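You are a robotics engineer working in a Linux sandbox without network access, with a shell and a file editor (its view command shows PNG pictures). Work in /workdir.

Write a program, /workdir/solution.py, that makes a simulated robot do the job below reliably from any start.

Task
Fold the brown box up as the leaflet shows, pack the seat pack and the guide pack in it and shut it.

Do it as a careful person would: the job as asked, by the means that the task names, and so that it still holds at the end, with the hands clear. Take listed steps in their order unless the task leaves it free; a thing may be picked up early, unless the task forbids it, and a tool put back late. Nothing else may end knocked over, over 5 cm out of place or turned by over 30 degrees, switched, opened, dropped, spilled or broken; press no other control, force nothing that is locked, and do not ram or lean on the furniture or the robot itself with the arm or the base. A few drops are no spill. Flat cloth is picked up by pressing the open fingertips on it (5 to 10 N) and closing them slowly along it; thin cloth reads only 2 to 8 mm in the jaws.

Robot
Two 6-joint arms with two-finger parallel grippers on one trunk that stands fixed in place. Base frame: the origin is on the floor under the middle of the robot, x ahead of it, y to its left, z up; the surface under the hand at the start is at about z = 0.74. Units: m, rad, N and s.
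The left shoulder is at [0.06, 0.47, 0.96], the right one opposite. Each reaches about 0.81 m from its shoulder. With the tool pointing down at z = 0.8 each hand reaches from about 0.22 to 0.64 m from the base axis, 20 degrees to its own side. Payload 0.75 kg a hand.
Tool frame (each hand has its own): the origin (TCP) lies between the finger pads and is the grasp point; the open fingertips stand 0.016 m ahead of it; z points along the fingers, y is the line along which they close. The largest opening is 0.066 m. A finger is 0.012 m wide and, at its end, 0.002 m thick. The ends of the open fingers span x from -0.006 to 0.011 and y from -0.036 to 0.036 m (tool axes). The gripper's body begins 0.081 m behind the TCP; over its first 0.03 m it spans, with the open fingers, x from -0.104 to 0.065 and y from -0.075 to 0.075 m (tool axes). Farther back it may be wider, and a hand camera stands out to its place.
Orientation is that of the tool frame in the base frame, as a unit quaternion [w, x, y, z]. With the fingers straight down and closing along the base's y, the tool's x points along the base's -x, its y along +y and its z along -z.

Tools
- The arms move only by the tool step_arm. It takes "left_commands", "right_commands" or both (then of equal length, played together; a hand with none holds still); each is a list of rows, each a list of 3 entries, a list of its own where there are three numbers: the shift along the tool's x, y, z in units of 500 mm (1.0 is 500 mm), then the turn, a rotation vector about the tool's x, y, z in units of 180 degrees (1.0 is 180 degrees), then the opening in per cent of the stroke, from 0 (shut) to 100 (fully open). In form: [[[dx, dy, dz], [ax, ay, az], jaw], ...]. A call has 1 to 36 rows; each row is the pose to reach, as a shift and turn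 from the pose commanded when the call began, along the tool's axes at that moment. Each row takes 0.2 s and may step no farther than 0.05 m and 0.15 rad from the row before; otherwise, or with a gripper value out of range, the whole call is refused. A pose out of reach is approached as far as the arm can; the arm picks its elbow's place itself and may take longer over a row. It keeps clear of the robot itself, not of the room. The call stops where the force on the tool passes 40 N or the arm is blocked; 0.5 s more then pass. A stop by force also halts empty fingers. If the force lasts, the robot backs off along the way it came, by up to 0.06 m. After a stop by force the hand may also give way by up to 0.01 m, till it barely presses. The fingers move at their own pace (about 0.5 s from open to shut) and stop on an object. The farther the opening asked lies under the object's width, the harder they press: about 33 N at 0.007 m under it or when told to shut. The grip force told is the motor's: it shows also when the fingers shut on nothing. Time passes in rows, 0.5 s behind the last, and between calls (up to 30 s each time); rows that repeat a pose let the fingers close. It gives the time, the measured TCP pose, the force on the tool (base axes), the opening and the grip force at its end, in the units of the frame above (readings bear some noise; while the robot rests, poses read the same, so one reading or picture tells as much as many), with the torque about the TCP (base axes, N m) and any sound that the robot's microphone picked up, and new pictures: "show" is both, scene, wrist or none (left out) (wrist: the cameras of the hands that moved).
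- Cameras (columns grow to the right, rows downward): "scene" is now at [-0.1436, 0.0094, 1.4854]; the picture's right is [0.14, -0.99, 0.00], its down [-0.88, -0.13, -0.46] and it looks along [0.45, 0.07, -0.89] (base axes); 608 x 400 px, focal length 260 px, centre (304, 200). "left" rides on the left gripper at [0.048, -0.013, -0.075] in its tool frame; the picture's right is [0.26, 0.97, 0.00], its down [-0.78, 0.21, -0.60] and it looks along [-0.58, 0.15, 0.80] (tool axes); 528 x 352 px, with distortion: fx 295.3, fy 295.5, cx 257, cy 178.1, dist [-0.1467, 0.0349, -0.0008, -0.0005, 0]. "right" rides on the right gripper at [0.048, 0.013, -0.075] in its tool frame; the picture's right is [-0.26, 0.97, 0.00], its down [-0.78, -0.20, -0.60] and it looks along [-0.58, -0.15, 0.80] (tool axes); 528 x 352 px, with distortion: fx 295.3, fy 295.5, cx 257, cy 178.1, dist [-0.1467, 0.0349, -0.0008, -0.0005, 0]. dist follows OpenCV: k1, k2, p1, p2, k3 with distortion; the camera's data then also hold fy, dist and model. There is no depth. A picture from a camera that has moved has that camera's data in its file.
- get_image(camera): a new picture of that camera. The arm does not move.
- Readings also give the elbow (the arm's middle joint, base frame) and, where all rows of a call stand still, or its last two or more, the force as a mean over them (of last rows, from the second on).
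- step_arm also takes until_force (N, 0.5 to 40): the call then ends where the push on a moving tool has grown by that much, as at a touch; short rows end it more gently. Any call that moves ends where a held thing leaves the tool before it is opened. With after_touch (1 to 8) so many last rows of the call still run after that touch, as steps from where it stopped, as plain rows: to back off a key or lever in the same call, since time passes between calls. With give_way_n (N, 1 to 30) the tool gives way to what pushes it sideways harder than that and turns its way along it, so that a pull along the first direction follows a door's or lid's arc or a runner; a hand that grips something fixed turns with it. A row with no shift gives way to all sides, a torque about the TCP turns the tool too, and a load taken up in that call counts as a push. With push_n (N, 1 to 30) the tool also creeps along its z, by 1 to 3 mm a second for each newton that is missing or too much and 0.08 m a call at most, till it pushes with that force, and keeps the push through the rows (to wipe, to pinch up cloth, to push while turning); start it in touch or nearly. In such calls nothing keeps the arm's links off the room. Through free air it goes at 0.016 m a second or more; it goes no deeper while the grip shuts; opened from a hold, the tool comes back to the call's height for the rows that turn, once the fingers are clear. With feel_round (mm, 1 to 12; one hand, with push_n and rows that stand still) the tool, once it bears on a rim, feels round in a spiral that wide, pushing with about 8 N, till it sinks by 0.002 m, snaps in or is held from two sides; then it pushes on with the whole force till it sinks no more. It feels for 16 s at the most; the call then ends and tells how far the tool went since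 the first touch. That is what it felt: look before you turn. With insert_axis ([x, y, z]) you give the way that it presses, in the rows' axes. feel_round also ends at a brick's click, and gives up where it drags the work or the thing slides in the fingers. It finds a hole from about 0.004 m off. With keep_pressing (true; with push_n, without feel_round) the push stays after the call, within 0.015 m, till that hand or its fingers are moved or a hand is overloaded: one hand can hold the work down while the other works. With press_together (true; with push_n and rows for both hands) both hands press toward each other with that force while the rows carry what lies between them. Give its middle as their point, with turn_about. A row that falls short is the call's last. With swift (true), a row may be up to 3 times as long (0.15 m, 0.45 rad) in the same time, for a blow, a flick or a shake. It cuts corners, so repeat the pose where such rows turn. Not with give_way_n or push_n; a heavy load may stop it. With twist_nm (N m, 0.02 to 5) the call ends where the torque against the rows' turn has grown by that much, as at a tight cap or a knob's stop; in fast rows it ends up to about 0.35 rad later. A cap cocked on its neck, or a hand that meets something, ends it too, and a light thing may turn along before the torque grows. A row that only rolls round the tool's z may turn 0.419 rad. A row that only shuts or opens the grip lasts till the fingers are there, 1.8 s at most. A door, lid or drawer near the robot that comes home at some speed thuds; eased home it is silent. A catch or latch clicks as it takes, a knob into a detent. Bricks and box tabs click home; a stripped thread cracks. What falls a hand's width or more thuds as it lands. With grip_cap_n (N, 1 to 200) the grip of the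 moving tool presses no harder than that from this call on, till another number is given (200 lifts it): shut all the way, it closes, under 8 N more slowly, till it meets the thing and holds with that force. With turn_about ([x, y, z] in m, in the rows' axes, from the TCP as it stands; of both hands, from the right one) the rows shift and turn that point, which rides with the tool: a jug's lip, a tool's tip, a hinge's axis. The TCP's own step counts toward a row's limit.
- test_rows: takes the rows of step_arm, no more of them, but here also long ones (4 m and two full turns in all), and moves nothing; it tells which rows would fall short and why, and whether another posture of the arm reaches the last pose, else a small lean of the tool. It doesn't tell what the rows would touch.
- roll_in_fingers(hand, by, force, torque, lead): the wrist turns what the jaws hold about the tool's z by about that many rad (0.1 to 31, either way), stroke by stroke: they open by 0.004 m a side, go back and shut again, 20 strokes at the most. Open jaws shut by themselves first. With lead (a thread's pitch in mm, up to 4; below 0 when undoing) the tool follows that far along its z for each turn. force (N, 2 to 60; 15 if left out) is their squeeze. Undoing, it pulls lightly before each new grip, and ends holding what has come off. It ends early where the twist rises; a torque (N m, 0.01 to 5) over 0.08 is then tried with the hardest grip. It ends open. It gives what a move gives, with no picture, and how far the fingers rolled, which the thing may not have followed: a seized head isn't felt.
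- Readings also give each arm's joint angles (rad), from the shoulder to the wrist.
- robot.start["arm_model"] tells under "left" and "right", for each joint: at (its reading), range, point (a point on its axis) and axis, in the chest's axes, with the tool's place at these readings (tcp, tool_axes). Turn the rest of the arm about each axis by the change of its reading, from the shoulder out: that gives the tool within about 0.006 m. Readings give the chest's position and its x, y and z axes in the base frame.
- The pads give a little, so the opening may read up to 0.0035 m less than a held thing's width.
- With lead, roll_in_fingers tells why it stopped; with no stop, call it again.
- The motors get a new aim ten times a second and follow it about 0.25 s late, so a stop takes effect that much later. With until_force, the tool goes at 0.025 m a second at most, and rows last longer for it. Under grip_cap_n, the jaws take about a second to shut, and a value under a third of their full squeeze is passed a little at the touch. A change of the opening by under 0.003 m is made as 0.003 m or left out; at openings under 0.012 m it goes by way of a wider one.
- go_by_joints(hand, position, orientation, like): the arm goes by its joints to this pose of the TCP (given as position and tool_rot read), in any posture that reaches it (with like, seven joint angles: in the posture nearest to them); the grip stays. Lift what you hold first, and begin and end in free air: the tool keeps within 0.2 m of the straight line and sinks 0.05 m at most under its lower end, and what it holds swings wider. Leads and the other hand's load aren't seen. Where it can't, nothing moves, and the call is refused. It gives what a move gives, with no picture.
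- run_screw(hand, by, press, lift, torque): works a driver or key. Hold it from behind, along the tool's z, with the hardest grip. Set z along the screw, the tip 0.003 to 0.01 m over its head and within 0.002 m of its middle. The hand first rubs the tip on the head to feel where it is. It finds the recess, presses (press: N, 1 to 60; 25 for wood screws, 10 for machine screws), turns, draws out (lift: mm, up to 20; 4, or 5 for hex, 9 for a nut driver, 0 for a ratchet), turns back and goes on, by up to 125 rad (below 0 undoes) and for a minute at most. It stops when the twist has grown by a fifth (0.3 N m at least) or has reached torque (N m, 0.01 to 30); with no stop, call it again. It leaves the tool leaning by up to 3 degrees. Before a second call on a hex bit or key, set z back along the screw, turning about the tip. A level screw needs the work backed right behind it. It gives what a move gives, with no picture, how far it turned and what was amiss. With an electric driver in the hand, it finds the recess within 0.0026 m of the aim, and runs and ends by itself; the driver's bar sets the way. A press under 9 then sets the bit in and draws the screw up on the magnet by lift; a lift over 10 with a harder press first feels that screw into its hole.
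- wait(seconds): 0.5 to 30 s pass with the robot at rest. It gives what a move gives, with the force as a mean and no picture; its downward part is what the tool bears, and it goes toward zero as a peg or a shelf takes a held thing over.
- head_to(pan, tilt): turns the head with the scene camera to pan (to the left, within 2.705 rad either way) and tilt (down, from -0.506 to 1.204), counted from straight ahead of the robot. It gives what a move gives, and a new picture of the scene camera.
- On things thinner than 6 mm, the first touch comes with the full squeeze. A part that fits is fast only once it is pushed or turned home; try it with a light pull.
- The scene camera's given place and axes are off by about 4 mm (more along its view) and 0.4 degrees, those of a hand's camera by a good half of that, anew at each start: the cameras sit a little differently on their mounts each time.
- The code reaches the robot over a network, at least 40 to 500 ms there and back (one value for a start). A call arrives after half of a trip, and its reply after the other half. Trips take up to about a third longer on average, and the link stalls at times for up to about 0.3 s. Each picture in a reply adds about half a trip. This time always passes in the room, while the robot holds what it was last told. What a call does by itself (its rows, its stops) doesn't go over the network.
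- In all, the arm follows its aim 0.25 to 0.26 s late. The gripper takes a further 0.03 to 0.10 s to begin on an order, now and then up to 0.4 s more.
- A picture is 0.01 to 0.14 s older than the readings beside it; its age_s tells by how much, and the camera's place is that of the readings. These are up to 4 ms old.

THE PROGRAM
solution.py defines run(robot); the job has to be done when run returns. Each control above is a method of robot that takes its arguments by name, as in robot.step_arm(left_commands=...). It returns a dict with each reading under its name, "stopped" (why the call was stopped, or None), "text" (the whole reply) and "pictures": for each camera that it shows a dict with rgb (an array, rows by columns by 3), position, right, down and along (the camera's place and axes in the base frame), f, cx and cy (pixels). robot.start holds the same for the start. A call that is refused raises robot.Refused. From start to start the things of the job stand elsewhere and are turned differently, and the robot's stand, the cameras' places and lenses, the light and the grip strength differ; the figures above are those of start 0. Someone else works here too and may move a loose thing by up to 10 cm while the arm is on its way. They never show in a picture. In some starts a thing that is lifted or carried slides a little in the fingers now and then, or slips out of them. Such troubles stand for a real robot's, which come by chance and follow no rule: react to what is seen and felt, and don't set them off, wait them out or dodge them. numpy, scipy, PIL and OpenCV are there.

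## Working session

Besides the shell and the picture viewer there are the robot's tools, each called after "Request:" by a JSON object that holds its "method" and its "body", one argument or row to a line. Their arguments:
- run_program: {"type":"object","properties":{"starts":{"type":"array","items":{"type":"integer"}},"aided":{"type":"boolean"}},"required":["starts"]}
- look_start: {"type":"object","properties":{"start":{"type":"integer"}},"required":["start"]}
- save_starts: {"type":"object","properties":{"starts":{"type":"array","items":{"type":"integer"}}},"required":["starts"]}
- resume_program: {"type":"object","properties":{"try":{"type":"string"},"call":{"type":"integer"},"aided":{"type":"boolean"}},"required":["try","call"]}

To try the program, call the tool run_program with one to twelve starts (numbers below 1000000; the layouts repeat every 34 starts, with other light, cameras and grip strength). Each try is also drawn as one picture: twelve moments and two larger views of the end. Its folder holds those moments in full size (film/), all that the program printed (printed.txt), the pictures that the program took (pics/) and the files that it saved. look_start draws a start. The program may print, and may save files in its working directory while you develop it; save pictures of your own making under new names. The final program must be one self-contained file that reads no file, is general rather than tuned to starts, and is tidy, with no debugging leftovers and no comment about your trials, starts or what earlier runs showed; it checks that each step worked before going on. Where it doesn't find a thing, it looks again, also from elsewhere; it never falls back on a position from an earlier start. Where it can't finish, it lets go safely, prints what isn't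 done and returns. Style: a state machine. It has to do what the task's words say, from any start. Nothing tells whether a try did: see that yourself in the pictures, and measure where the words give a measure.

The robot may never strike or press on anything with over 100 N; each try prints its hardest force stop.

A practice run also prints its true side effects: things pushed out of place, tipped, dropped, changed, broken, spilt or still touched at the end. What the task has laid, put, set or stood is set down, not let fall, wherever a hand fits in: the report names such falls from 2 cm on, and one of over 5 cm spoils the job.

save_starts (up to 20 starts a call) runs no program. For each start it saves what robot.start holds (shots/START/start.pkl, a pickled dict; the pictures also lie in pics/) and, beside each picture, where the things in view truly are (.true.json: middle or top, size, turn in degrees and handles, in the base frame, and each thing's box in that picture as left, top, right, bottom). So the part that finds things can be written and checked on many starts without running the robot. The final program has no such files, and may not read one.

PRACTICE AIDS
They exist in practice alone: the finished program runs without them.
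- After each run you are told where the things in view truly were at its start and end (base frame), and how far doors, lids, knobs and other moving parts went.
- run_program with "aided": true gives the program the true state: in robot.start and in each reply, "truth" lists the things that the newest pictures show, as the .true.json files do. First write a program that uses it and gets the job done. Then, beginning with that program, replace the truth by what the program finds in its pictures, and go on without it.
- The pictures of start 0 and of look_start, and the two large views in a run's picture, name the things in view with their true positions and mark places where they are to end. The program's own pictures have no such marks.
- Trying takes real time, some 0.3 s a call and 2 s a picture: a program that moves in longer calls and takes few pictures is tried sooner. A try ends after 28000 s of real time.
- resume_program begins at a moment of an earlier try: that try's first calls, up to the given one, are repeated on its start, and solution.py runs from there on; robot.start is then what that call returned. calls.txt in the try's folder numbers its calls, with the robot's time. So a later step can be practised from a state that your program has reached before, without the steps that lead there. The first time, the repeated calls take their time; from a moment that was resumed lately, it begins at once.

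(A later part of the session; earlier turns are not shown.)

```bash
cd /workdir && sed -n 561,1090p solution.py
```

```text
        means = (sums[:, side:] - sums[:, :-side]) / side
        inner, outer = means[:, :-side], means[:, side:]
        shifts = np.arange(-reach, reach + 1) * pitch
        step = (inner - outer) / 2 * ((inner > .15) & (outer < -.1))
        best = np.argmax(step * (1 - .3 * (shifts / radius) ** 2), 1)
        rows = np.arange(len(best))
        window = best[:, None] + np.arange(2 * side)
        top, bottom = profile[rows, best][:, None], profile[rows, best + 2 * side - 1][:, None]
        share = np.clip((profile[rows[:, None], window] - bottom) / np.maximum(top - bottom, .3), 0, 1)
        known = np.abs(profile[:, reach:reach + 2 * side]).min(1) > 0
        return shifts[best] + (share.sum(1) - side) * pitch, step[rows, best], known


class Sight:
    """A Kalman filter over the things, the joints' offsets and the cameras' mounts.

    It fits the things' outlines to pictures. Each camera also has small errors that hold only
    for the posture of its last look."""

    OFFSETS = np.radians([.8, .8, .8, 2.5, 1.5, 3.])
    POSTURE = {SCENE: np.repeat([.0007, .0007], 3), **dict.fromkeys(HANDS, np.radians([.1, .1, .15, .4, .3, .4]))}

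    def __init__(self, arms, things):
        self.arms, self.things = arms, things
        spread = {('mount', SCENE): np.repeat([.005, .008], 3), ('posture', SCENE): self.POSTURE[SCENE]}
        for hand in HANDS:
            spread['mount', hand] = np.repeat([.0025, .004], 3)
            spread['offsets', hand], spread['posture', hand] = self.OFFSETS, self.POSTURE[hand]
        for thing in things:
            spread[thing.name] = np.r_[.01, .01, .0005, 5., .01, .01, np.full(len(thing.creases), .1)]
        ends = np.cumsum([len(values) for values in spread.values()])
        self.index = {key: np.arange(end - len(values), end) for (key, values), end in zip(spread.items(), ends)}
        self.P = np.diag(np.concatenate(list(spread.values())) ** 2)
        self.x = np.zeros(len(self.P))
        self.known = set()

    def forget(self, index, spread):
        self.P[index, :] = self.P[:, index] = 0
        self.P[index, index] = np.square(spread)

    def loosen(self, thing, shift=0., turn=0., creases=()):
        """The thing may have moved, taken any of its shapes, and bent these creases within their spreads."""
        index, spreads = self.index[thing.name], dict(creases)
        self.P[index[[0, 1, 3]], index[[0, 1, 3]]] += np.square([shift, shift, turn])
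        for name in set().union(*thing.shapes):
            values = [thing.but(shape)[name] for shape in thing.shapes + [{}]]
            spreads[name] = np.ptp(values) / 2 + (3 if name in thing.creases else .002)
        for name, spread in spreads.items():
            self.forget(index[thing.keys.index(name)], spread)

    def lay(self, thing, state):
        """A hand has laid a pack flat there."""
        thing.state, thing.shapes = state, [{}]
        self.forget(self.index[thing.name], [.004, .004, .0005, 4, .01, .01])
        self.known.add(thing)

    def remount(self, camera):
        self.P[self.index['mount', camera], self.index['mount', camera]] += np.repeat([.002, .004], 3) ** 2

    def touch(self, arm, miss):
        """The fingertips rest on a known surface, but are taken to be this much higher."""
        slope = np.zeros(len(self.x))
        for kind in ('offsets', 'posture'):
            slope[self.index[kind, arm.name]] = arm.chain.jacobian(arm.q + arm.offset, TIP)[2]
        gain = self.P @ slope / (slope @ self.P @ slope + .0006 ** 2)
        self.x, self.P = self.x - gain * miss, self.P - np.outer(gain, slope @ self.P)
        arm.offset = self.joint_offsets(self.x, arm.name)

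    def joint_offsets(self, x, hand):
        return x[self.index['offsets', hand]] + x[self.index['posture', hand]]

    def arrange(self, x, thing, views):
        for view in views:
            mount = x[self.index['mount', view.camera]]
            if view.arm:
                view.place(mount, self.joint_offsets(x, view.camera))
            else:
                view.place(mount + x[self.index['posture', SCENE]])
        return thing.but(dict(zip(thing.keys, x[self.index[thing.name]])))

    def slopes(self, thing, view, owner, points, pixels, normals):
        """How far each outline point moves along its normal, in pixels, with each unknown."""
        depth = (points - view.origin) @ view.R[:, 2]
        push = np.c_[normals * view.f, -((pixels - view.centre) * normals).sum(1)] / depth[:, None] @ view.R.T
        moment = np.cross(points, push)

        def about(pivot, axis):
            return moment @ axis - push @ np.cross(axis, pivot)
        J, index = np.zeros((len(points), len(self.x))), self.index[thing.name]
        J[:, index[:3]] = push
        for i, axis in zip(index[3:], (Z, spin(Z, thing['yaw']) @ Y, thing.R @ X)):
            J[:, i] = np.radians(about(thing.middle, axis))
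        for i, crease in zip(index[6:], thing.creases):
            (R, origin), piece = thing.frame(crease), thing.panels[crease]
            carried = np.array([thing.carries(crease, name) for name in thing.panels])[owner]
            J[:, i] = np.radians(about(origin + R @ piece['pivot'], R @ piece['axis'])) * carried
        J[:, self.index['mount', view.camera]] = -np.c_[push @ view.R, (moment - np.cross(view.origin, push)) @ view.R]
        if view.arm:
            joints = -np.column_stack([about(*joint) for joint in zip(view.joint_points, view.joint_axes)])
            J[:, self.index['offsets', view.camera]] = J[:, self.index['posture', view.camera]] = joints
        else:
            J[:, self.index['posture', SCENE]] = J[:, self.index['mount', SCENE]]
        return J, view.f / depth * 1e-3

    def descend(self, thing, views, prior, x):
        """Fit the outline from one first guess, from wide searches to narrow ones."""
        information, P = np.linalg.inv(self.P), self.P
        for widest in (40, 28, 20, 14, 10, 7, 5, 4, 3, 3):
            now, H, g, fits = self.arrange(x, thing, views), information.copy(), information @ (prior - x), []
            for view in views:
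                owner, points, pixels, normals = view.outline(now)
                if len(points) < 4:
                    continue
                J, scale = self.slopes(now, view, owner, points, pixels, normals)
                radius = np.clip(2.5 * np.sqrt(np.percentile(((J @ self.P) * J).sum(1), 80)), 3, widest)
                miss, clear, known = view.edges(pixels, normals, radius)
                noise = np.hypot(.3 + radius / 15, .5 * scale)
                outlying = 1 + (miss / (.25 * radius + noise)) ** 2
                weight = np.clip(2 * clear - .3, 0, 1) / outlying ** 2 / (3 * noise ** 2)
                H += (J.T * weight) @ J
                g += J.T @ (weight * miss)
                fits += list(((clear > .3) & (np.abs(miss) < 1 + 1.5 * scale))[known])
            P = np.linalg.inv(H)
            x = x + P @ g
        now, cover = self.arrange(x, thing, views), 0.
        for view in views:
            view.outline(now)
            cover += (view.score * view.covered).sum() * (norm(now.middle - view.origin) / view.f * 1e3) ** 2
        surprise = (x - prior) @ information @ (x - prior)
        return dict(x=x, P=P, merit=cover + 15 * (2 * sum(fits) - len(fits)) - 10 * surprise,
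                    support=np.mean(fits) if len(fits) > 12 else 0.)

    def prepare(self, thing, views, anywhere=False):
        """Mask what may hide the thing or be taken for it, and score the pixels."""
        self.x[self.index[thing.name]] = [thing[key] for key in thing.keys]
        self.arrange(self.x, thing, views)
        others = self.known - {thing}
        packs = [other.corners() for other in others if not other.creases]
        card = [solid for other in others if other.creases for solid in other.solids().values()]
        for view in views:
            robot = [solid for arm in self.arms.values()
                     for solid in (arm.solids()[:6] if arm is view.arm else arm.solids() + arm.links())]
            grow = 4 if view.arm else 2
            hidden = view.mask(robot + [PLATE], grow) | view.mask(packs, grow - 1)
            view.classify(thing, hidden, view.mask(card, grow), anywhere)

    def search(self, thing, views, guesses):
        """These guesses, each moved to where it matches the views best; the best come first."""
        self.prepare(thing, views, True)
        plans, matches = {view: view.plans() for view in views}, []
        for guess in map(thing.but, guesses):
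            merits = sum(view.match(guess, plans[view]) for view in views)[AREA]
            x, y, _ = PLAN[AREA][merits.argmax()]
            matches.append((merits.max(), guess.placed(x, y, guess['yaw']).state))
        return [state for _, state in sorted(matches, key=lambda match: -match[0])]

    def locate(self, thing, views):
        """Find a thing that may lie anywhere and be turned any way. Tells whether it was found.
        A pack is taken to lie flat unless another of its shapes fits clearly better."""
        if thing.creases:
            return self.seek(thing, views, thing.shapes, range(-180, 180, 8), 3, 8, SUPPORT)
        choices = [thing.shapes[:1], thing.shapes][:len(thing.shapes)]
        return any(self.seek(thing, views, shapes, range(-90, 90, 30), 24, 60, least)
                   for least in (.85, .7, SUPPORT) for shapes in choices)

    def seek(self, thing, views, shapes, yaws, tries, turn, least):
        """Fit a thing from the best few places at which these shapes match the views."""
        before = thing.state, thing.shapes, self.P.copy()
        guesses = self.search(thing, views, [{**shape, 'yaw': yaw} for yaw in yaws for shape in shapes])
        thing.state, thing.shapes = guesses[0], shapes
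        self.forget(self.index[thing.name][:6], [.015, .015, .001, turn, .01, .01])
        self.loosen(thing)
        near = [guess for guess in guesses[:tries] if norm(thing.but(guess).middle - thing.middle) < .08]
        if self.fit(thing, views, near, least):
            self.known.add(thing)
            return True
        thing.state, thing.shapes, self.P = before
        return False

    def clearance(self, view, thing):
        """How far each cell of the plan view lies from anything but the bare table and this thing."""
        self.prepare(thing, [view], True)
        view.known &= ~view.mask(thing.solids().values(), 3)
        blocked = cv2.blur(view.plans()[1], (9, 9)) < -.1
        return cv2.distanceTransform((~blocked).astype(np.uint8), cv2.DIST_L2, 5) * CELL

    def fit(self, thing, views, guesses=({},), least=SUPPORT):
        """Update all from these views. Tells whether the thing's outline was found in them."""
        for view in views:
            self.x[self.index['posture', view.camera]] = 0
            self.forget(self.index['posture', view.camera], self.POSTURE[view.camera])
        self.prepare(thing, views)
        trials = []
        for guess in guesses:
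            x = self.x.copy()
            x[self.index[thing.name]] = [thing.but(guess)[key] for key in thing.keys]
            trials.append(self.descend(thing, views, self.x, x))
        best = max(trials, key=lambda trial: trial['merit'])
        if best['support'] < least:
            return False
        self.x, self.P = best['x'], (best['P'] + best['P'].T) / 2
        thing.state, thing.shapes = self.arrange(self.x, thing, views).state, [{}]
        for hand, arm in self.arms.items():
            arm.offset = self.joint_offsets(self.x, hand)
        return True


# ---------------------------------------------------------------- moving

class Path:
    """Rows for one hand: the pose of its fingertips, their opening and the force that they exert."""

    def __init__(self, hand):
        self.hand, self.rows = hand, []
        (self.p, self.R), self.jaw, self.force = hand.aim(), hand.jaw, hand.force

    def add(self, p, R, jaw=None, force=FREE):
        self.p, self.R, self.jaw, self.force = p, R, self.jaw if jaw is None else jaw, wrench(force)
        self.rows.append((p, R, self.jaw, self.force))
        return self

    def through(self, rows):
        for row in rows:
            self.add(*row)
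        return self

    def stay(self, count, jaw=None):
        return self.through([(self.p, self.R, jaw, self.force)] * count)

    def to(self, p=None, R=None, jaw=None, force=FREE, step=.02, turn=.1):
        """A straight line, along which the force changes too."""
        p0, R0, force0 = self.p, self.R, self.force
        shift, twist = FREE if p is None else p - p0, FREE if R is None else rotvec(R @ R0.T)
        change = wrench(force) - force0
        rows = max(norm(shift) / step, norm(twist) / turn, norm(change) / 4, .1)
        return self.through((p0 + shift * k, turned(twist * k) @ R0, jaw, force0 + change * k)
                            for k in steps(0, 1, 1 / rows))

    def by(self, shift, **options):
        return self.to(self.p + shift, **options)

    def back(self, distance, **options):
        return self.by(-self.R[:, 2] * distance, **options)

    def swing(self, p, R, jaw):
        """A straight line on which the hand turns the way round that its joints allow."""
        hand, p0 = self.hand, self.p
        first, last = hand.reach(self.p, self.R, hand.goal), hand.reach(p, R)
        rows = max(np.abs(last - first).max() / .12, norm(p - self.p) / .035, .1)
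        return self.through((p0 + (p - p0) * k, hand.pose(first + (last - first) * k)[1], jaw)
                            for k in steps(0, 1, 1 / rows))

    def play(self, free=False, laden=False, **options):
        """The robot stops both hands when card slides out from between the fingers, and when the
        joints' friction and a firm press add up to its limit. Neither is a fault: the rest is
        played all the same, after a stop by force more lightly."""
        hand, other = self.hand, self.hand.other
        rows, before, held = self.rows, hand.q, other.path().stay(1).rows
        for stops in range(5):
            both = {hand: rows, other: held} if stops and held[0][3].any() else {hand: rows}
            stop = hand.rig.send(both, **({} if stops else options))
            if not stop:
                return hand.arrive(before) if free and not stops else None
            row, reason = stop
            pressing = max(norm(force[:3]) for *_, force in rows[max(row - 2, 0):row + 1] + held) > 8
            if not ('left the tool' in reason and not laden or 'force' in reason and pressing):
                break
            ease = .85 if 'force' in reason else 1
            rows = [(*place, force * ease) for *place, force in rows[max(row - 2, 0):]]
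        raise Trouble(reason)


class Hand(Arm):
    """An arm that can be moved."""

    def __init__(self, rig, name):
        super().__init__(rig.robot.start, name)
        self.rig, self.side = rig, 1 if name == LEFT else -1

    @property
    def other(self):
        return self.rig.hands[RIGHT if self.name == LEFT else LEFT]

    def path(self):
        return Path(self)

    def arrive(self, before):
        """End a move through free air. A wide miss means that an overload has changed the robot's command."""
        if norm(self.pose()[0] - self.aim()[0]) > .015:
            self.jump(*self.aim(), self.goal)
        else:
            self.learn(before)

    def jump(self, p, R, near=None):
        """Go by the joints through free air. The robot and this program then agree on the command."""
        q = self.reach(p, R, near)
        command = self.chain.forward(q - self.slack(q)[0])[:2]
        x, y, z, w = Rotation.from_matrix(command[1]).as_quat().tolist()
        for _ in range(3):
            reply = self.rig.call('go_by_joints', hand=self.name, position=command[0].tolist(),
                                  orientation=[w, x, y, z], like=np.insert(q, 2, 0).tolist())
            if not reply['stopped']:
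                self.settle()
                self.command, self.goal = command, q
                return
        raise Trouble('the %s hand was stopped: %s' % (self.name, reply['stopped']))

    def split(self, commands):
        """The same way in steps that the robot takes, each with the number of its row."""
        out, (p0, R0) = [], self.command
        for row, (p, R, jaw) in enumerate(commands):
            twist = rotvec(R @ R0.T)
            count = max(norm(p - p0) / .049, norm(twist) / .148, .1)
            out += [(p0 + (p - p0) * k, turned(twist * k) @ R0, jaw, row) for k in steps(0, 1, 1 / count)]
            p0, R0 = p, R
        return out

    def relative(self, commands):
        """These commands as the robot wants them. The last is the hand's command from now on."""
        (p0, R0), self.command, self.jaw = self.command, commands[-1][:2], commands[-1][2]
        return [[((p - p0) @ R0 / .5).tolist(), (rotvec(R0.T @ R) / np.pi).tolist(), float(jaw)]
                for p, R, jaw, _ in commands]

    def track(self, rows, lead=FREE, chunk=3):
        """Play rows a few at a time; a lead over them takes up what the fingertips lag. Gives that lead."""
        for i in range(0, len(rows), chunk):
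            part = rows[i:i + chunk]
            self.path().through((p + lead, *rest) for p, *rest in part).play()
            lead = lead + .7 * (part[-1][0] - self.pose()[0])
            lead = lead * .02 / max(norm(lead), .02)
        return lead

    def travel(self, p, R, jaw, height, **options):
        """Up to this height, across and down. Wide turns of the wrist are made on the hand's own side."""
        def raised(point):
            return np.r_[point[:2], max(point[2], height)]

        def aside(point):
            return np.array([point[0], self.side * max(self.side * point[1], .18), max(point[2], height + .04)])
        path = self.path()
        path.to(raised(path.p))
        if np.abs(self.reach(p, R) - self.goal)[3:].max() > .5:
            path.to(aside(path.p), step=.035).swing(aside(p), R, jaw)
        path.to(raised(p), R, jaw, step=.035).to(p).play(free=True, **options)


class Rig:
    """The robot with its hands, cameras and microphone."""

    def __init__(self, robot):
        self.robot, self.clicks, self.balances = robot, 0, {}
        self.hands = {name: Hand(self, name) for name in HANDS}

    def call(self, tool, **arguments):
        try:
            reply = getattr(self.robot, tool)(**arguments)
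        except self.robot.Refused as refusal:
            raise Trouble('%s was refused: %s' % (tool, refusal))
        if 'left_position' in reply:
            for hand in self.hands.values():
                hand.read(reply)
                if reply['stopped']:
                    hand.settle()
        self.clicks += reply['text'].count('click')
        return reply

    def send(self, rows, **options):
        """Play the rows of one hand or of both. If that is stopped, gives the first hand's row and why."""
        plans = {hand: hand.split(hand.commands(rows[hand])) for hand in rows}
        count = max(map(len, plans.values()))
        plans = {hand: plan + plan[-1:] * (count - len(plan)) for hand, plan in plans.items()}
        for first in range(0, count, 36):
            parts = {hand.name + '_commands': hand.relative(plan[first:first + 36]) for hand, plan in plans.items()}
            reply = self.call('step_arm', **parts, **options)
            if reply['stopped']:
                row = re.search(r'in row (\d+)', reply['stopped'])
                at = min(first + (int(row[1]) if row else 36), count) - 1
                return next(iter(plans.values()))[at][3], reply['stopped']
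            if 'out of reach' in reply['text']:
                raise Trouble('a pose is out of reach')
        return None

    def look(self, camera):
        picture = self.call('get_image', camera=camera)['pictures'][camera]
        view = View(camera, picture, self.hands.get(camera), self.balances.get(camera))
        self.balances[camera] = view.balance
        return view

    def wait(self, seconds):
        self.call('wait', seconds=seconds)


# ---------------------------------------------------------------- skills

# Looks for a lost thing: the cameras, and the pan to which the head turns first.
SEARCH = [((SCENE, LEFT), None), ((SCENE, RIGHT), .25), ((SCENE, LEFT), -.25), ((LEFT, SCENE), 0),
          ((RIGHT, LEFT), None)]


class Bench:
    """The robot at its table: finding things, going to them, gripping them and moving the box about."""

    def __init__(self, robot):
        self.rig = Rig(robot)
        self.left, self.right = self.hands = self.rig.hands[LEFT], self.rig.hands[RIGHT]
        self.box = Thing('brown box', blank_panels(), (1, 0))
        self.packs = [pack('seat pack', 78, 42, 24, (-1, -2)), pack('guide pack', 60, 46, 20, (2, 3))]
        self.sight, self.stowed = Sight(self.rig.hands, [self.box] + self.packs), set()

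    # Looking

    def see(self, thing, *hands, shift=.002, turn=1., creases=(), yaws=(0,)):
        """Fit a thing, near where it was, to new pictures from the head and these hands."""
        views = [self.rig.look(camera) for camera in [SCENE] + [hand.name for hand in hands]]
        self.sight.loosen(thing, shift, turn, creases)
        guesses = [{**shape, 'yaw': thing['yaw'] + yaw} for yaw in yaws for shape in thing.shapes]
        if shift > .01:
            guesses = self.sight.search(thing, views[:1], guesses)[:5]
        if not self.sight.fit(thing, views, guesses, SUPPORT if thing is self.box or self.in_box(thing) else .7):
            self.sight.known.discard(thing)
            raise Trouble('the %s is not where it was' % thing.name)
        self.sight.known.add(thing)

    def find(self, thing):
        """Search the whole table for a thing, from the head and, failing that, from elsewhere.
        It takes two cameras to tell a thing's shapes apart."""
        for cameras, pan in SEARCH:
            if pan is not None:
                self.rig.call('head_to', pan=pan, tilt=1.1)
                self.sight.remount(SCENE)
            cameras = cameras[:len(thing.shapes)]
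            for hand in self.hands:
                if hand.name in cameras:
                    self.watch(hand)
                else:
                    self.park(hand)
            if self.sight.locate(thing, [self.rig.look(name) for name in cameras]):
                return
        raise Trouble('the %s is not to be seen' % thing.name)

    def confirm(self, item):
        """Look for a pack where it was and, failing that, everywhere."""
        try:
            self.see(item, shift=.005, turn=3)
        except Trouble:
            self.upset(item)
            self.find(item)

    def survey(self, shift=.005, turn=3., **options):
        """Take both hands off the box and measure it with all three cameras."""
        for hand in self.hands:
            self.watch(hand)
        self.see(self.box, *self.hands, shift=shift, turn=turn, **options)

    # Going about

    def headroom(self, hand):
        """The height at which a hand passes over all that stands up on its side of the box."""
        corners = np.vstack([self.box.but(shape).corners() for shape in self.box.shapes])
        if hand is self.left:
            corners = corners[self.box.local(corners)[:, 1] > -75]
        return max(corners[:, 2].max(), TABLE + .02) + .045

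    def travel(self, hand, p, R, jaw=100, **options):
        hand.travel(p, R, jaw, self.headroom(hand), **options)

    def park(self, hand):
        """Out of the head's view."""
        p = np.array([.3, hand.side * .42, 1.])
        if norm(hand.aim()[0] - p) > .002:
            hand.jump(p, leaning(-hand.side * 30, 0))

    def watch(self, hand):
        """Clear of the box, with the hand's camera on it."""
        y = hand.side * np.clip(hand.side * self.box['y'] + .32, .15, .45)
        p = np.array([.34, y, .94])
        if norm(hand.aim()[0] - p) > .02:
            self.travel(hand, p, leaning(-hand.side * 75, 0))

    def approach(self, hand, thing, plan, jaw, back=.04, **options):
        """Go to just short of a planned pose and look again. Gives the pose as it is planned now."""
        p, R = plan()
        self.travel(hand, p - R[:, 2] * back, R, jaw, **options)
        self.see(thing, hand)
        p, R = plan()
        return hand.path().to(p - R[:, 2] * back * .75, R), p

    def press(self, hand, plan, force):
        """Press both open fingertips down. On flat card that tells how high they truly are."""
        path, p = self.approach(hand, self.box, plan, 100)
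        path.to(p + Z * .012).to(p, step=.005).to(force=-Z * force).stay(1).play()
        miss = hand.pose()[0][2] - p[2]
        if abs(miss) > .008:
            raise Trouble('the %s fingertips are not on the card' % hand.name)
        if p[2] < TABLE + .01:
            self.sight.touch(hand, miss)
            hand.goal = hand.q

    def lift(self, hand, height=.07):
        hand.path().to(*hand.pose()).by(Z * .01, step=.005).by(Z * (height - .01)).play()

    def grip(self, hand, thing, plan, width, jaw=45, back=.04, cap=25):
        path, p = self.approach(hand, thing, plan, jaw, back, grip_cap_n=cap)
        path.to(p, step=.01).stay(7, jaw=0).play()
        self.check_grip(hand, width)

    def check_grip(self, hand, width):
        if not width[0] < hand.width < width[1]:
            raise Trouble('the %s hand reads a width of %.1f mm' % (hand.name, hand.width))

    def release(self, hand, jaw=35, back=.05):
        hand.path().to().stay(3, jaw).back(back, step=.012).play()

    # Moving the box

    def on_floor(self, u, v, azimuth, tilt):
        """A plan for fingertips on the card, in the box's own axes."""
        return lambda: (self.box.at(u, v, 1 + 5.7 * abs(sind(tilt))), self.box.R @ leaning(azimuth, tilt))

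    def lies_at(self, place, tolerance=1.):
        box = self.box
        miss = box['x'] - place[0], box['y'] - place[1], wrap(box['yaw'] - place[2], 180)
        return (np.abs(miss) < np.array([.01, .02, 5]) * tolerance).all()

    def slide(self, place, tolerance=1.):
        """Drag the box to a place (x, y, yaw) with the right hand's fingertips."""
        box, hand = self.box, self.right
        for _ in range(4):
            if self.lies_at(place, tolerance):
                return
```

```bash
cd /workdir && sed -n 1091,1420p solution.py
```

```text
            goal, v = box.placed(*place), -10 if box['side+'] > 45 else CENTROID
            plans = [self.on_floor(0, v, azimuth, tilt) for tilt in (10, 0, 20, 30) for azimuth in (90, 0, 180, 270)]
            plan = max(plans, key=lambda plan: min(hand.margin([plan(), box.carried(plan(), goal)]), .25))
            self.press(hand, plan, 15)
            for _ in range(3):
                self.drag(hand, goal)
                if self.lies_at(place, .7 * tolerance) or hand.margin([box.carried(hand.pose(), goal)]) < .15:
                    break
            self.lift(hand)
            self.see(box, hand, shift=.004, turn=2)
        if not self.lies_at(place, 2 * tolerance):
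            raise Trouble('the box does not slide to its place')

    def drag(self, hand, goal):
        """Card follows a turn of the fingertips only while it slides, so they go to and fro as they turn."""
        box, (p0, R0), down = self.box, hand.pose(), hand.force[:3]
        shift, turn = box.carried((p0, R0), goal)[0] - p0, wrap(goal['yaw'] - box['yaw'], 180)
        strokes = int(max(abs(turn) / 18 - norm(shift) / .15 + .8, 0))
        path, across = hand.path(), unit(R0[:, 0] * [1, 1, 0])
        across *= -np.sign((spin(Z, turn / 2) @ across) @ [.5, 1, 0])
        for k in steps(0, 1, 1 / (norm(shift) / .01 + 14 * strokes + 2)):
            p = p0 + shift * k + spin(Z, turn * k) @ across * .035 * (1 - cosd(360 * strokes * k))
            heading = (p - path.p) / (norm(p - path.p) + .001)
            path.add(p, spin(Z, turn * k) @ R0, force=down + .35 * norm(down) * heading)
        path.stay(1).play()
        hand.path().to(*hand.pose(), force=down).stay(1).play()
        box.follow((p0, R0), hand.pose())
        self.see(box, shift=.02, turn=3 + abs(turn) / 2, yaws=-turn * steps(-.1, 1, 6 / max(abs(turn), 6)))

    def clamp(self, hand, u, tilt):
        """Grip the double front wall from above."""
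        def plan():
            return self.box.at(u, 68.2, 22 + 5.5 * abs(sind(tilt))), self.box.R @ leaning(0, tilt)
        self.grip(hand, self.box, plan, (6.5, 11), jaw=50, cap=200)

    def steer(self, hand, place):
        """Take the clamped box to a place and hold it down there."""
        box, start = self.box, hand.pose()
        path = hand.path().to(*box.carried(hand.aim(), box.placed(*place)), step=.012, turn=.06)
        path.to(force=-Z * 6).stay(1).play()
        box.follow(start, hand.pose())
        self.check_grip(hand, (6.5, 11))

    # Moving the packs

    def other_pack(self, item):
        return self.packs[item is self.packs[0]]

    def in_box(self, item):
        return np.abs(self.box.local(item.middle)[:2]).max() < 70

    def elbow_room(self, item):
        """How far (mm) the faces by which a pack is gripped are from the other pack and the box's outside."""
        others = [self.other_pack(item)] + ([] if self.in_box(item) else [self.box])
        faces = np.array([item.at(0, side * item.size[1] * 500) for side in (1, -1)])
        return min(norm(np.maximum(np.abs(place) - other.size * 500, 0)[:2])
                   for other in others for place in other.local(faces))

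    def free_spot(self, item):
        """The pack as it would lie near by, clear of the box and of the other pack."""
        other = self.other_pack(item)
        spots = [item.placed(x, y, 90).but(item.resting()) for y in (.25, .28) for x in np.arange(.33, .5, .02)]
        return max(spots, key=lambda spot: 10 * min(norm(spot.middle - other.middle), .1)
                   - norm(spot.middle - item.middle))

    def set_aside(self, item, height):
        spot = self.free_spot(item)
        self.carry(item, lambda: spot, height)
        self.see(item, self.left)

    @staticmethod
    def on_pack(item, azimuth, tilt, roll):
        """The pose of fingertips that grip a pack across its width."""
        return item.at(0, 0, 7 - item.size[2] * 500), item.R @ leaning(azimuth, tilt) @ spin(X, roll)

    def best_grip(self, item, place):
        """How to take a pack and how to hold it at its new place, if there is a way."""
        hand, ways = self.left, []
        for azimuth, tilt, roll, flip in itertools.product((0, 180), range(-36, 55, 9), (0, 9, -9), (0, 180)):
            grips = (azimuth, tilt, roll), (azimuth + flip, tilt, 0)
            take, put = self.on_pack(item, *grips[0]), self.on_pack(place, *grips[1])
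            lean, slant = np.degrees(np.arcsin(take[1][2, :2]))
            if -55 < lean < 40 and abs(slant) < 25:
                poses = take, put, (take[0] + Z * .06, take[1])
                room = min(.3, *(hand.margin([pose]) for pose in poses))
                twist = hand.solve(*take)[0][5] - hand.solve(*put)[0][5]
                cost = abs(lean) / 600 + abs(tilt) / 2000 + abs(roll) / 100 + abs(twist) / 100
                ways.append((room > .02, room - cost, grips))
        possible, _, grips = max(ways, default=(False, 0, None))
        return grips if possible and (item in self.stowed or self.elbow_room(item) > 15) else None

    def draw(self, item):
        """Drag a pack by its top toward free room. One that lies on its side falls flat."""
        hand, box = self.left, self.box
        shift = ((box if self.in_box(item) else self.free_spot(item)).middle - item.middle) * [1, 1, 0]
        if item.R[2, 2] < .5:
            shift = item.R[:, 2] * np.sign(item.R[:, 2] @ shift) * [1, 1, 0]
        shift *= min(.06 / norm(shift), 1)
        away = item.middle - hand.chain.shoulder

        def pose(tilt):
            top = item.middle + Z * (np.min(item.size / 2 / np.maximum(np.abs(item.R[2]), 1e-3)) + .0057 * sind(tilt))
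            return top, leaning(np.degrees(np.arctan2(away[1], away[0])), tilt)
        tilt = max((0, 45, 60), key=lambda tilt: min(hand.margin([pose(tilt)]), .1) - tilt / 1e3)
        path, p = self.approach(hand, item, lambda: pose(tilt), 15)
        path.to(p, step=.008).to(force=-Z * 9).stay(1)
        path.by(shift, force=3 * unit(shift) - Z * 9, step=.008).stay(1).play()
        self.lift(hand)
        self.upset(item)
        self.survey(shift=.02, turn=5)
        self.find(item)

    def upset(self, item):
        """The pack may now lie anywhere: flat, leaning, on end, on its side or on top of a wall."""
        item.shapes = [item.resting(TABLE, pitch) for pitch in (0, 30, -30, 55, -55, 90)]
        item.shapes += [item.resting(TABLE, roll=90), item.resting(TABLE + .046)]
        self.sight.known.discard(item)

    def carry(self, item, goal, height):
        """Pick a pack up, lift it by this height and set it down where goal() has it."""
        hand, width = self.left, item.size[1] * 1e3
        widths = width - 5, width + 3
        for _ in range(3):
            if not self.best_grip(item, goal()):
                self.draw(item)
        if not self.best_grip(item, goal()):
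            raise Trouble('the %s cannot be gripped' % item.name)
        take, put = self.best_grip(item, goal())
        self.grip(hand, item, lambda: self.on_pack(item, *take), widths, jaw=opening(width + 18), back=.06, cap=15)
        self.upset(item)
        self.stowed.discard(item)
        origin = self.on_pack(item, *take)
        level = max(origin[0][2], self.on_pack(goal(), *put)[0][2]) + height
        try:
            self.hover(hand, *self.on_pack(goal(), *put), level)
            self.check_grip(hand, widths)
            self.see(self.box, hand)
            self.set_down(hand, *self.on_pack(goal(), *put), widths)
        except Trouble:
            if widths[0] < hand.width < widths[1]:
                self.hover(hand, *origin, level)
                self.set_down(hand, *origin, widths)
            raise
        self.sight.lay(item, goal().state)

    def hover(self, hand, p, R, level):
        """Carry a pack straight up, and at that level to over a pose."""
        path = hand.path()
        path.to(np.r_[path.p[:2], level], step=.008)
        path.swing(np.r_[(path.p + p)[:2] / 2, level], R, 0).to(np.r_[p[:2], level]).play(laden=True)

    def set_down(self, hand, p, R, widths):
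        path = hand.path()
        path.to(np.r_[p[:2], path.p[2]], R).to(p, step=.006).to(force=-Z * 3).stay(2).play(laden=True)
        self.check_grip(hand, widths)
        hand.path().to().stay(3, opening(widths[1] + 6)).by(Z * .075, step=.012).play()


# ---------------------------------------------------------------- the folds

# Views of the blank: the hand's roll, the azimuth and size of its tilt, the camera's distance.
VIEWS = [(0, 56, -10, .27), (56, 56, -15, .26), (110, 56, 0, .24), (60, 140, 15, .22),
         (20, -20, 10, .22), (150, 56, 10, .22), (90, 56, 5, .2)]
# Curling the inner wall over: lean, gap, height and lead of the jaws, force inward and down.
CURL = [(58, 64, 31, 0, 3, 0), (58, 52, 25, 0, 3, 2), (47, 46, 21, 0, 3, 3), (35, 42, 18, 0, 3, 4),
        (29, 37, 15, 1, 3, 4), (22, 27, 13, 2, 4, 4), (14, 20, 13, 3, 4, 4), (3, 13, 13, 3, 3, 3), (0, 9, 13, 2, 2, 2)]
# Tries at a flat side: how far the hand dips toward the side's edge, and its squeeze.
PINCHES = [(2.3, 10.5), (3.3, 12), (2.3, 13), (1.3, 12)]
RETRIES = 5                                                # of any one state
BEND = 112                                                 # of the inner wall, before it is rolled
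ROLL = 'front', 'top', 'inner'
LATCHED = dict(zip(ROLL, (90, 88, 92)))
SPRUNG = [dict(zip(ROLL, angles)) for angles in ((20, 3, 58), (45, 5, 58), (52, 40, 70))]
BEFORE_LATCH = 'crease_inner', 'roll_front', 'latch_front'
AFTER_LATCH = 'seat_front', 'crease_back', 'fold_lid', 'pack'
PACKING = .37, .03, 0                                      # where the box is packed and shut
ON_CARD = 1, 4                                             # widths that the jaws read on one thickness
STEPS = {'look': 'finding the things', 'raise_sides': 'raising the sides', 'fold_ears': 'folding the ears in',
         'latch_front': 'latching the front wall', 'crease_back': 'raising the back wall',
         'fold_lid': "folding the lid's wings and flap", 'pack': 'packing the packs', 'shut': 'shutting the lid'}


class Pinch:
    """Raising a side with one hand: one fingertip holds the floor down at a depth inside the
    crease, while the other pushes on the side's edge and the hand tips over. It is worked out
    in the plane across the crease."""

    HEIGHT = 43

    def __init__(self, box, end, dip):
        self.out, self.axis = box.R @ X * end, box.R @ Y * -end
        self.origin, self.R = box.at(end * 81.5, -20), box.R @ leaning(90, 0)
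        self.angle = box['side' + END[end]]
        self.tip = -dip if self.angle < 10 else -1
        self.depth = min(63 - self.edge(self.angle)[0], self.HEIGHT - 2)
        self.wide = min(68, self.edge(self.angle)[0] + self.depth + 7)

    def edge(self, angle):
        return self.HEIGHT * polar(angle) + 1.5 * polar(angle - 90)

    def inner(self, tip):
        return np.array([-self.depth, 1 + 2 * sind(max(tip, 0))])

    def contact(self, angle, tip):
        """How far up the outer finger the side's edge lies."""
        return (self.edge(angle) - self.inner(tip)) @ polar(tip + 90)

    def gap(self, angle, tip):
        if angle - tip < 85:
            return (self.edge(angle) - self.inner(tip)) @ polar(tip) - .079 * max(self.contact(angle, tip), 0)
        return (1.5 - polar(angle - 90) @ self.inner(tip)) / (polar(angle - 90) @ polar(tip))

    def row(self, tip, gap, down=0., push=0., lead=0., up=0.):
        out, height = self.inner(tip) + gap / 2 * polar(tip)
        moment = np.cross(self.out * gap / 2e3 * cosd(tip), Z * down)
        return (self.origin + (self.out * out + Z * (height + up)) * 1e-3, spin(self.axis, tip) @ self.R,
                opening(gap - lead), np.r_[-Z * down - self.out * push, moment])

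    def course(self, goal):
        """Tips of the hand and angles of the side: first with the edge sticking to the outer
        finger, then with it sliding up that finger."""
        course, angle = [(self.tip, self.angle)], self.angle
        for tip in steps(self.tip, 36, 2.15):
            angles = np.arange(angle, tip + 90, .25)
            angle = min(angles, key=lambda a: abs(self.contact(a, tip) - self.contact(*course[0][::-1])))
            course.append((tip, angle))
            if angle >= goal:
                return course, []
        return course, [(tip, a) for a in steps(angle, goal, 5)] if angle - tip > 36 else []


class Job(Bench):
    """The state machine. Each state checks its own work and gives the name of the next."""

    def look(self):
        """Find whatever is not known."""
        for hand in self.hands:
            self.park(hand)
        for thing in [self.box] + self.packs:
            if thing not in self.sight.known:
                self.find(thing)
        return self.pending

    def calibrate(self):
        """Learn the joints' offsets and the cameras' mounts from several views of the flat blank."""
        for hand in self.hands:
            for roll, azimuth, tilt, distance in VIEWS:
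                R = spin(np.r_[polar(-hand.side * azimuth - 90), 0], tilt) @ leaning(-hand.side * roll, 0)
                camera, along = R @ [.045, -hand.side * .013, -.092], R @ unit([-.5, hand.side * .13, .86])
                p = self.box.at(0, -30) - along * distance - camera
                while hand.reach_of(p, R) > .53:
                    p = p + unit((hand.chain.shoulder - p) * [1, 1, 0]) * .015
                hand.path().to(np.maximum(p, [.29, -1, 0]), R, step=.03).play(free=True)
                self.see(self.box, hand, shift=0, turn=0)
            self.park(hand)
        return 'clear_table'

    def clear_table(self):
        """Move packs that lie where the box is to be folded."""
        for item in self.packs:
            self.confirm(item)
        for item in sorted(self.packs, key=self.elbow_room, reverse=True):
            if item['y'] < .21 or self.elbow_room(item) < 25:
                self.set_aside(item, .03)
        self.park(self.left)
        return 'turn_blank'

    def turn_blank(self):
        """Bring the blank's front wall round to the left, where the table leaves most room for that."""
        box = self.box
        if abs(wrap(box['yaw'], 180)) > 70:
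            room = self.sight.clearance(self.rig.look(SCENE), box)
            usable = (PLAN[..., 0] > .36) & (PLAN[..., 0] < .48) & (PLAN[..., 1] > -.52) & (PLAN[..., 1] < -.15)
            spot = PLAN[usable][np.argmax(np.minimum(room, .26)[usable] + .02 * PLAN[usable][:, 1])]
            for yaw in np.linspace(wrap(box['yaw'], 180), 0, 4):
                self.slide((*(spot + spin(Z, yaw) @ Y * -CENTROID * 1e-3)[:2], yaw), 2)
        return 'raise_sides'

    def raise_sides(self):
        """A raised side is seen nearly edge on, so its angle is then taken from how card springs back."""
        box = self.box
        for end, sign in END.items():
            for dip, squeeze in PINCHES * 3:
                if box['side' + sign] > 76:
                    break
                self.slide((.39 - end * .005, -.12, -4), 1.2)
                self.pinch(end, dip, squeeze)
            else:
                raise Trouble('a side does not stay up')
            rest = {'side' + sign: 85, 'front ear' + sign: -4, 'back ear' + sign: -4}
            box.state.update(rest)
            self.sight.loosen(box, creases=dict(zip(rest, (1, 3, 3))))
        return 'fold_ears'

    def pinch(self, end, dip, squeeze):
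        """One stroke at a side. The last bends it far over and holds it, for card springs back."""
        hand, box, name = self.right, self.box, 'side' + END[end]

        def plan():
            pinch = Pinch(box, end, dip)
            return pinch.row(pinch.tip, pinch.wide)[:2]
        last, down = box[name] > 45, 17
        most, cap = (4, 8) if box[name] > 5 else (7, squeeze)
        jaw, back = opening(Pinch(box, end, dip).wide), .03 + .043 * sind(box[name])
        path, p = self.approach(hand, box, plan, jaw, back, grip_cap_n=cap)
        pinch = Pinch(box, end, dip)
        path.to(p + Z * .01, jaw=opening(pinch.wide), step=.008).to(p, step=.005)
        path.through(pinch.row(pinch.tip, pinch.wide, down * k) for k in (.3, .6, 1, 1)).play()
        pinch.origin[2] += hand.pose()[0][2] - p[2]
        down += np.clip(19 - hand.load[2], 0, 7)
        box.shapes = [{name: angle} for angle in np.arange(max(box[name], 0), 100, 20)]

        def row(tip, angle, share=1.):
            push = min(most, max(4, most - (tip - 10) / 2.5)) * np.clip((45 - angle + tip) / 20, 0, 1)
            lead = np.clip((60 - angle + tip) / 3, 1, 16)
            return pinch.row(tip, pinch.gap(angle, tip), down, push * share, lead * share)
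        sticking, sliding = pinch.course(141 if last else 115)
        hand.path().add(*pinch.row(pinch.tip, pinch.wide - 3, down)).through(
            row(*sticking[0], share) for share in (0, .3, .8, 1, 1, 1)).play()
        for part, force in ((sticking[:8], cap), (sticking[8:], 8), (sliding, 13)):
            if part:
                hand.path().through(row(*point) for point in part).play(grip_cap_n=force)
        if last:
            self.rig.wait(30)
        tip = sticking[-1][0]
        path = hand.path().through(pinch.row(tip, gap, down * .6) for gap in steps(hand.width + 2, 68, 4))
        path.through(pinch.row(tip, 68, down * k) for k in (.6, .3))
        path.through(pinch.row(tip, 68, up=up) for up in (3, 12, 30, 50))
        path.by(Z * .03).to(R=pinch.R).play()
        ears = {edge + ' ear' + END[end]: 5 for edge in ('front', 'back')}
```

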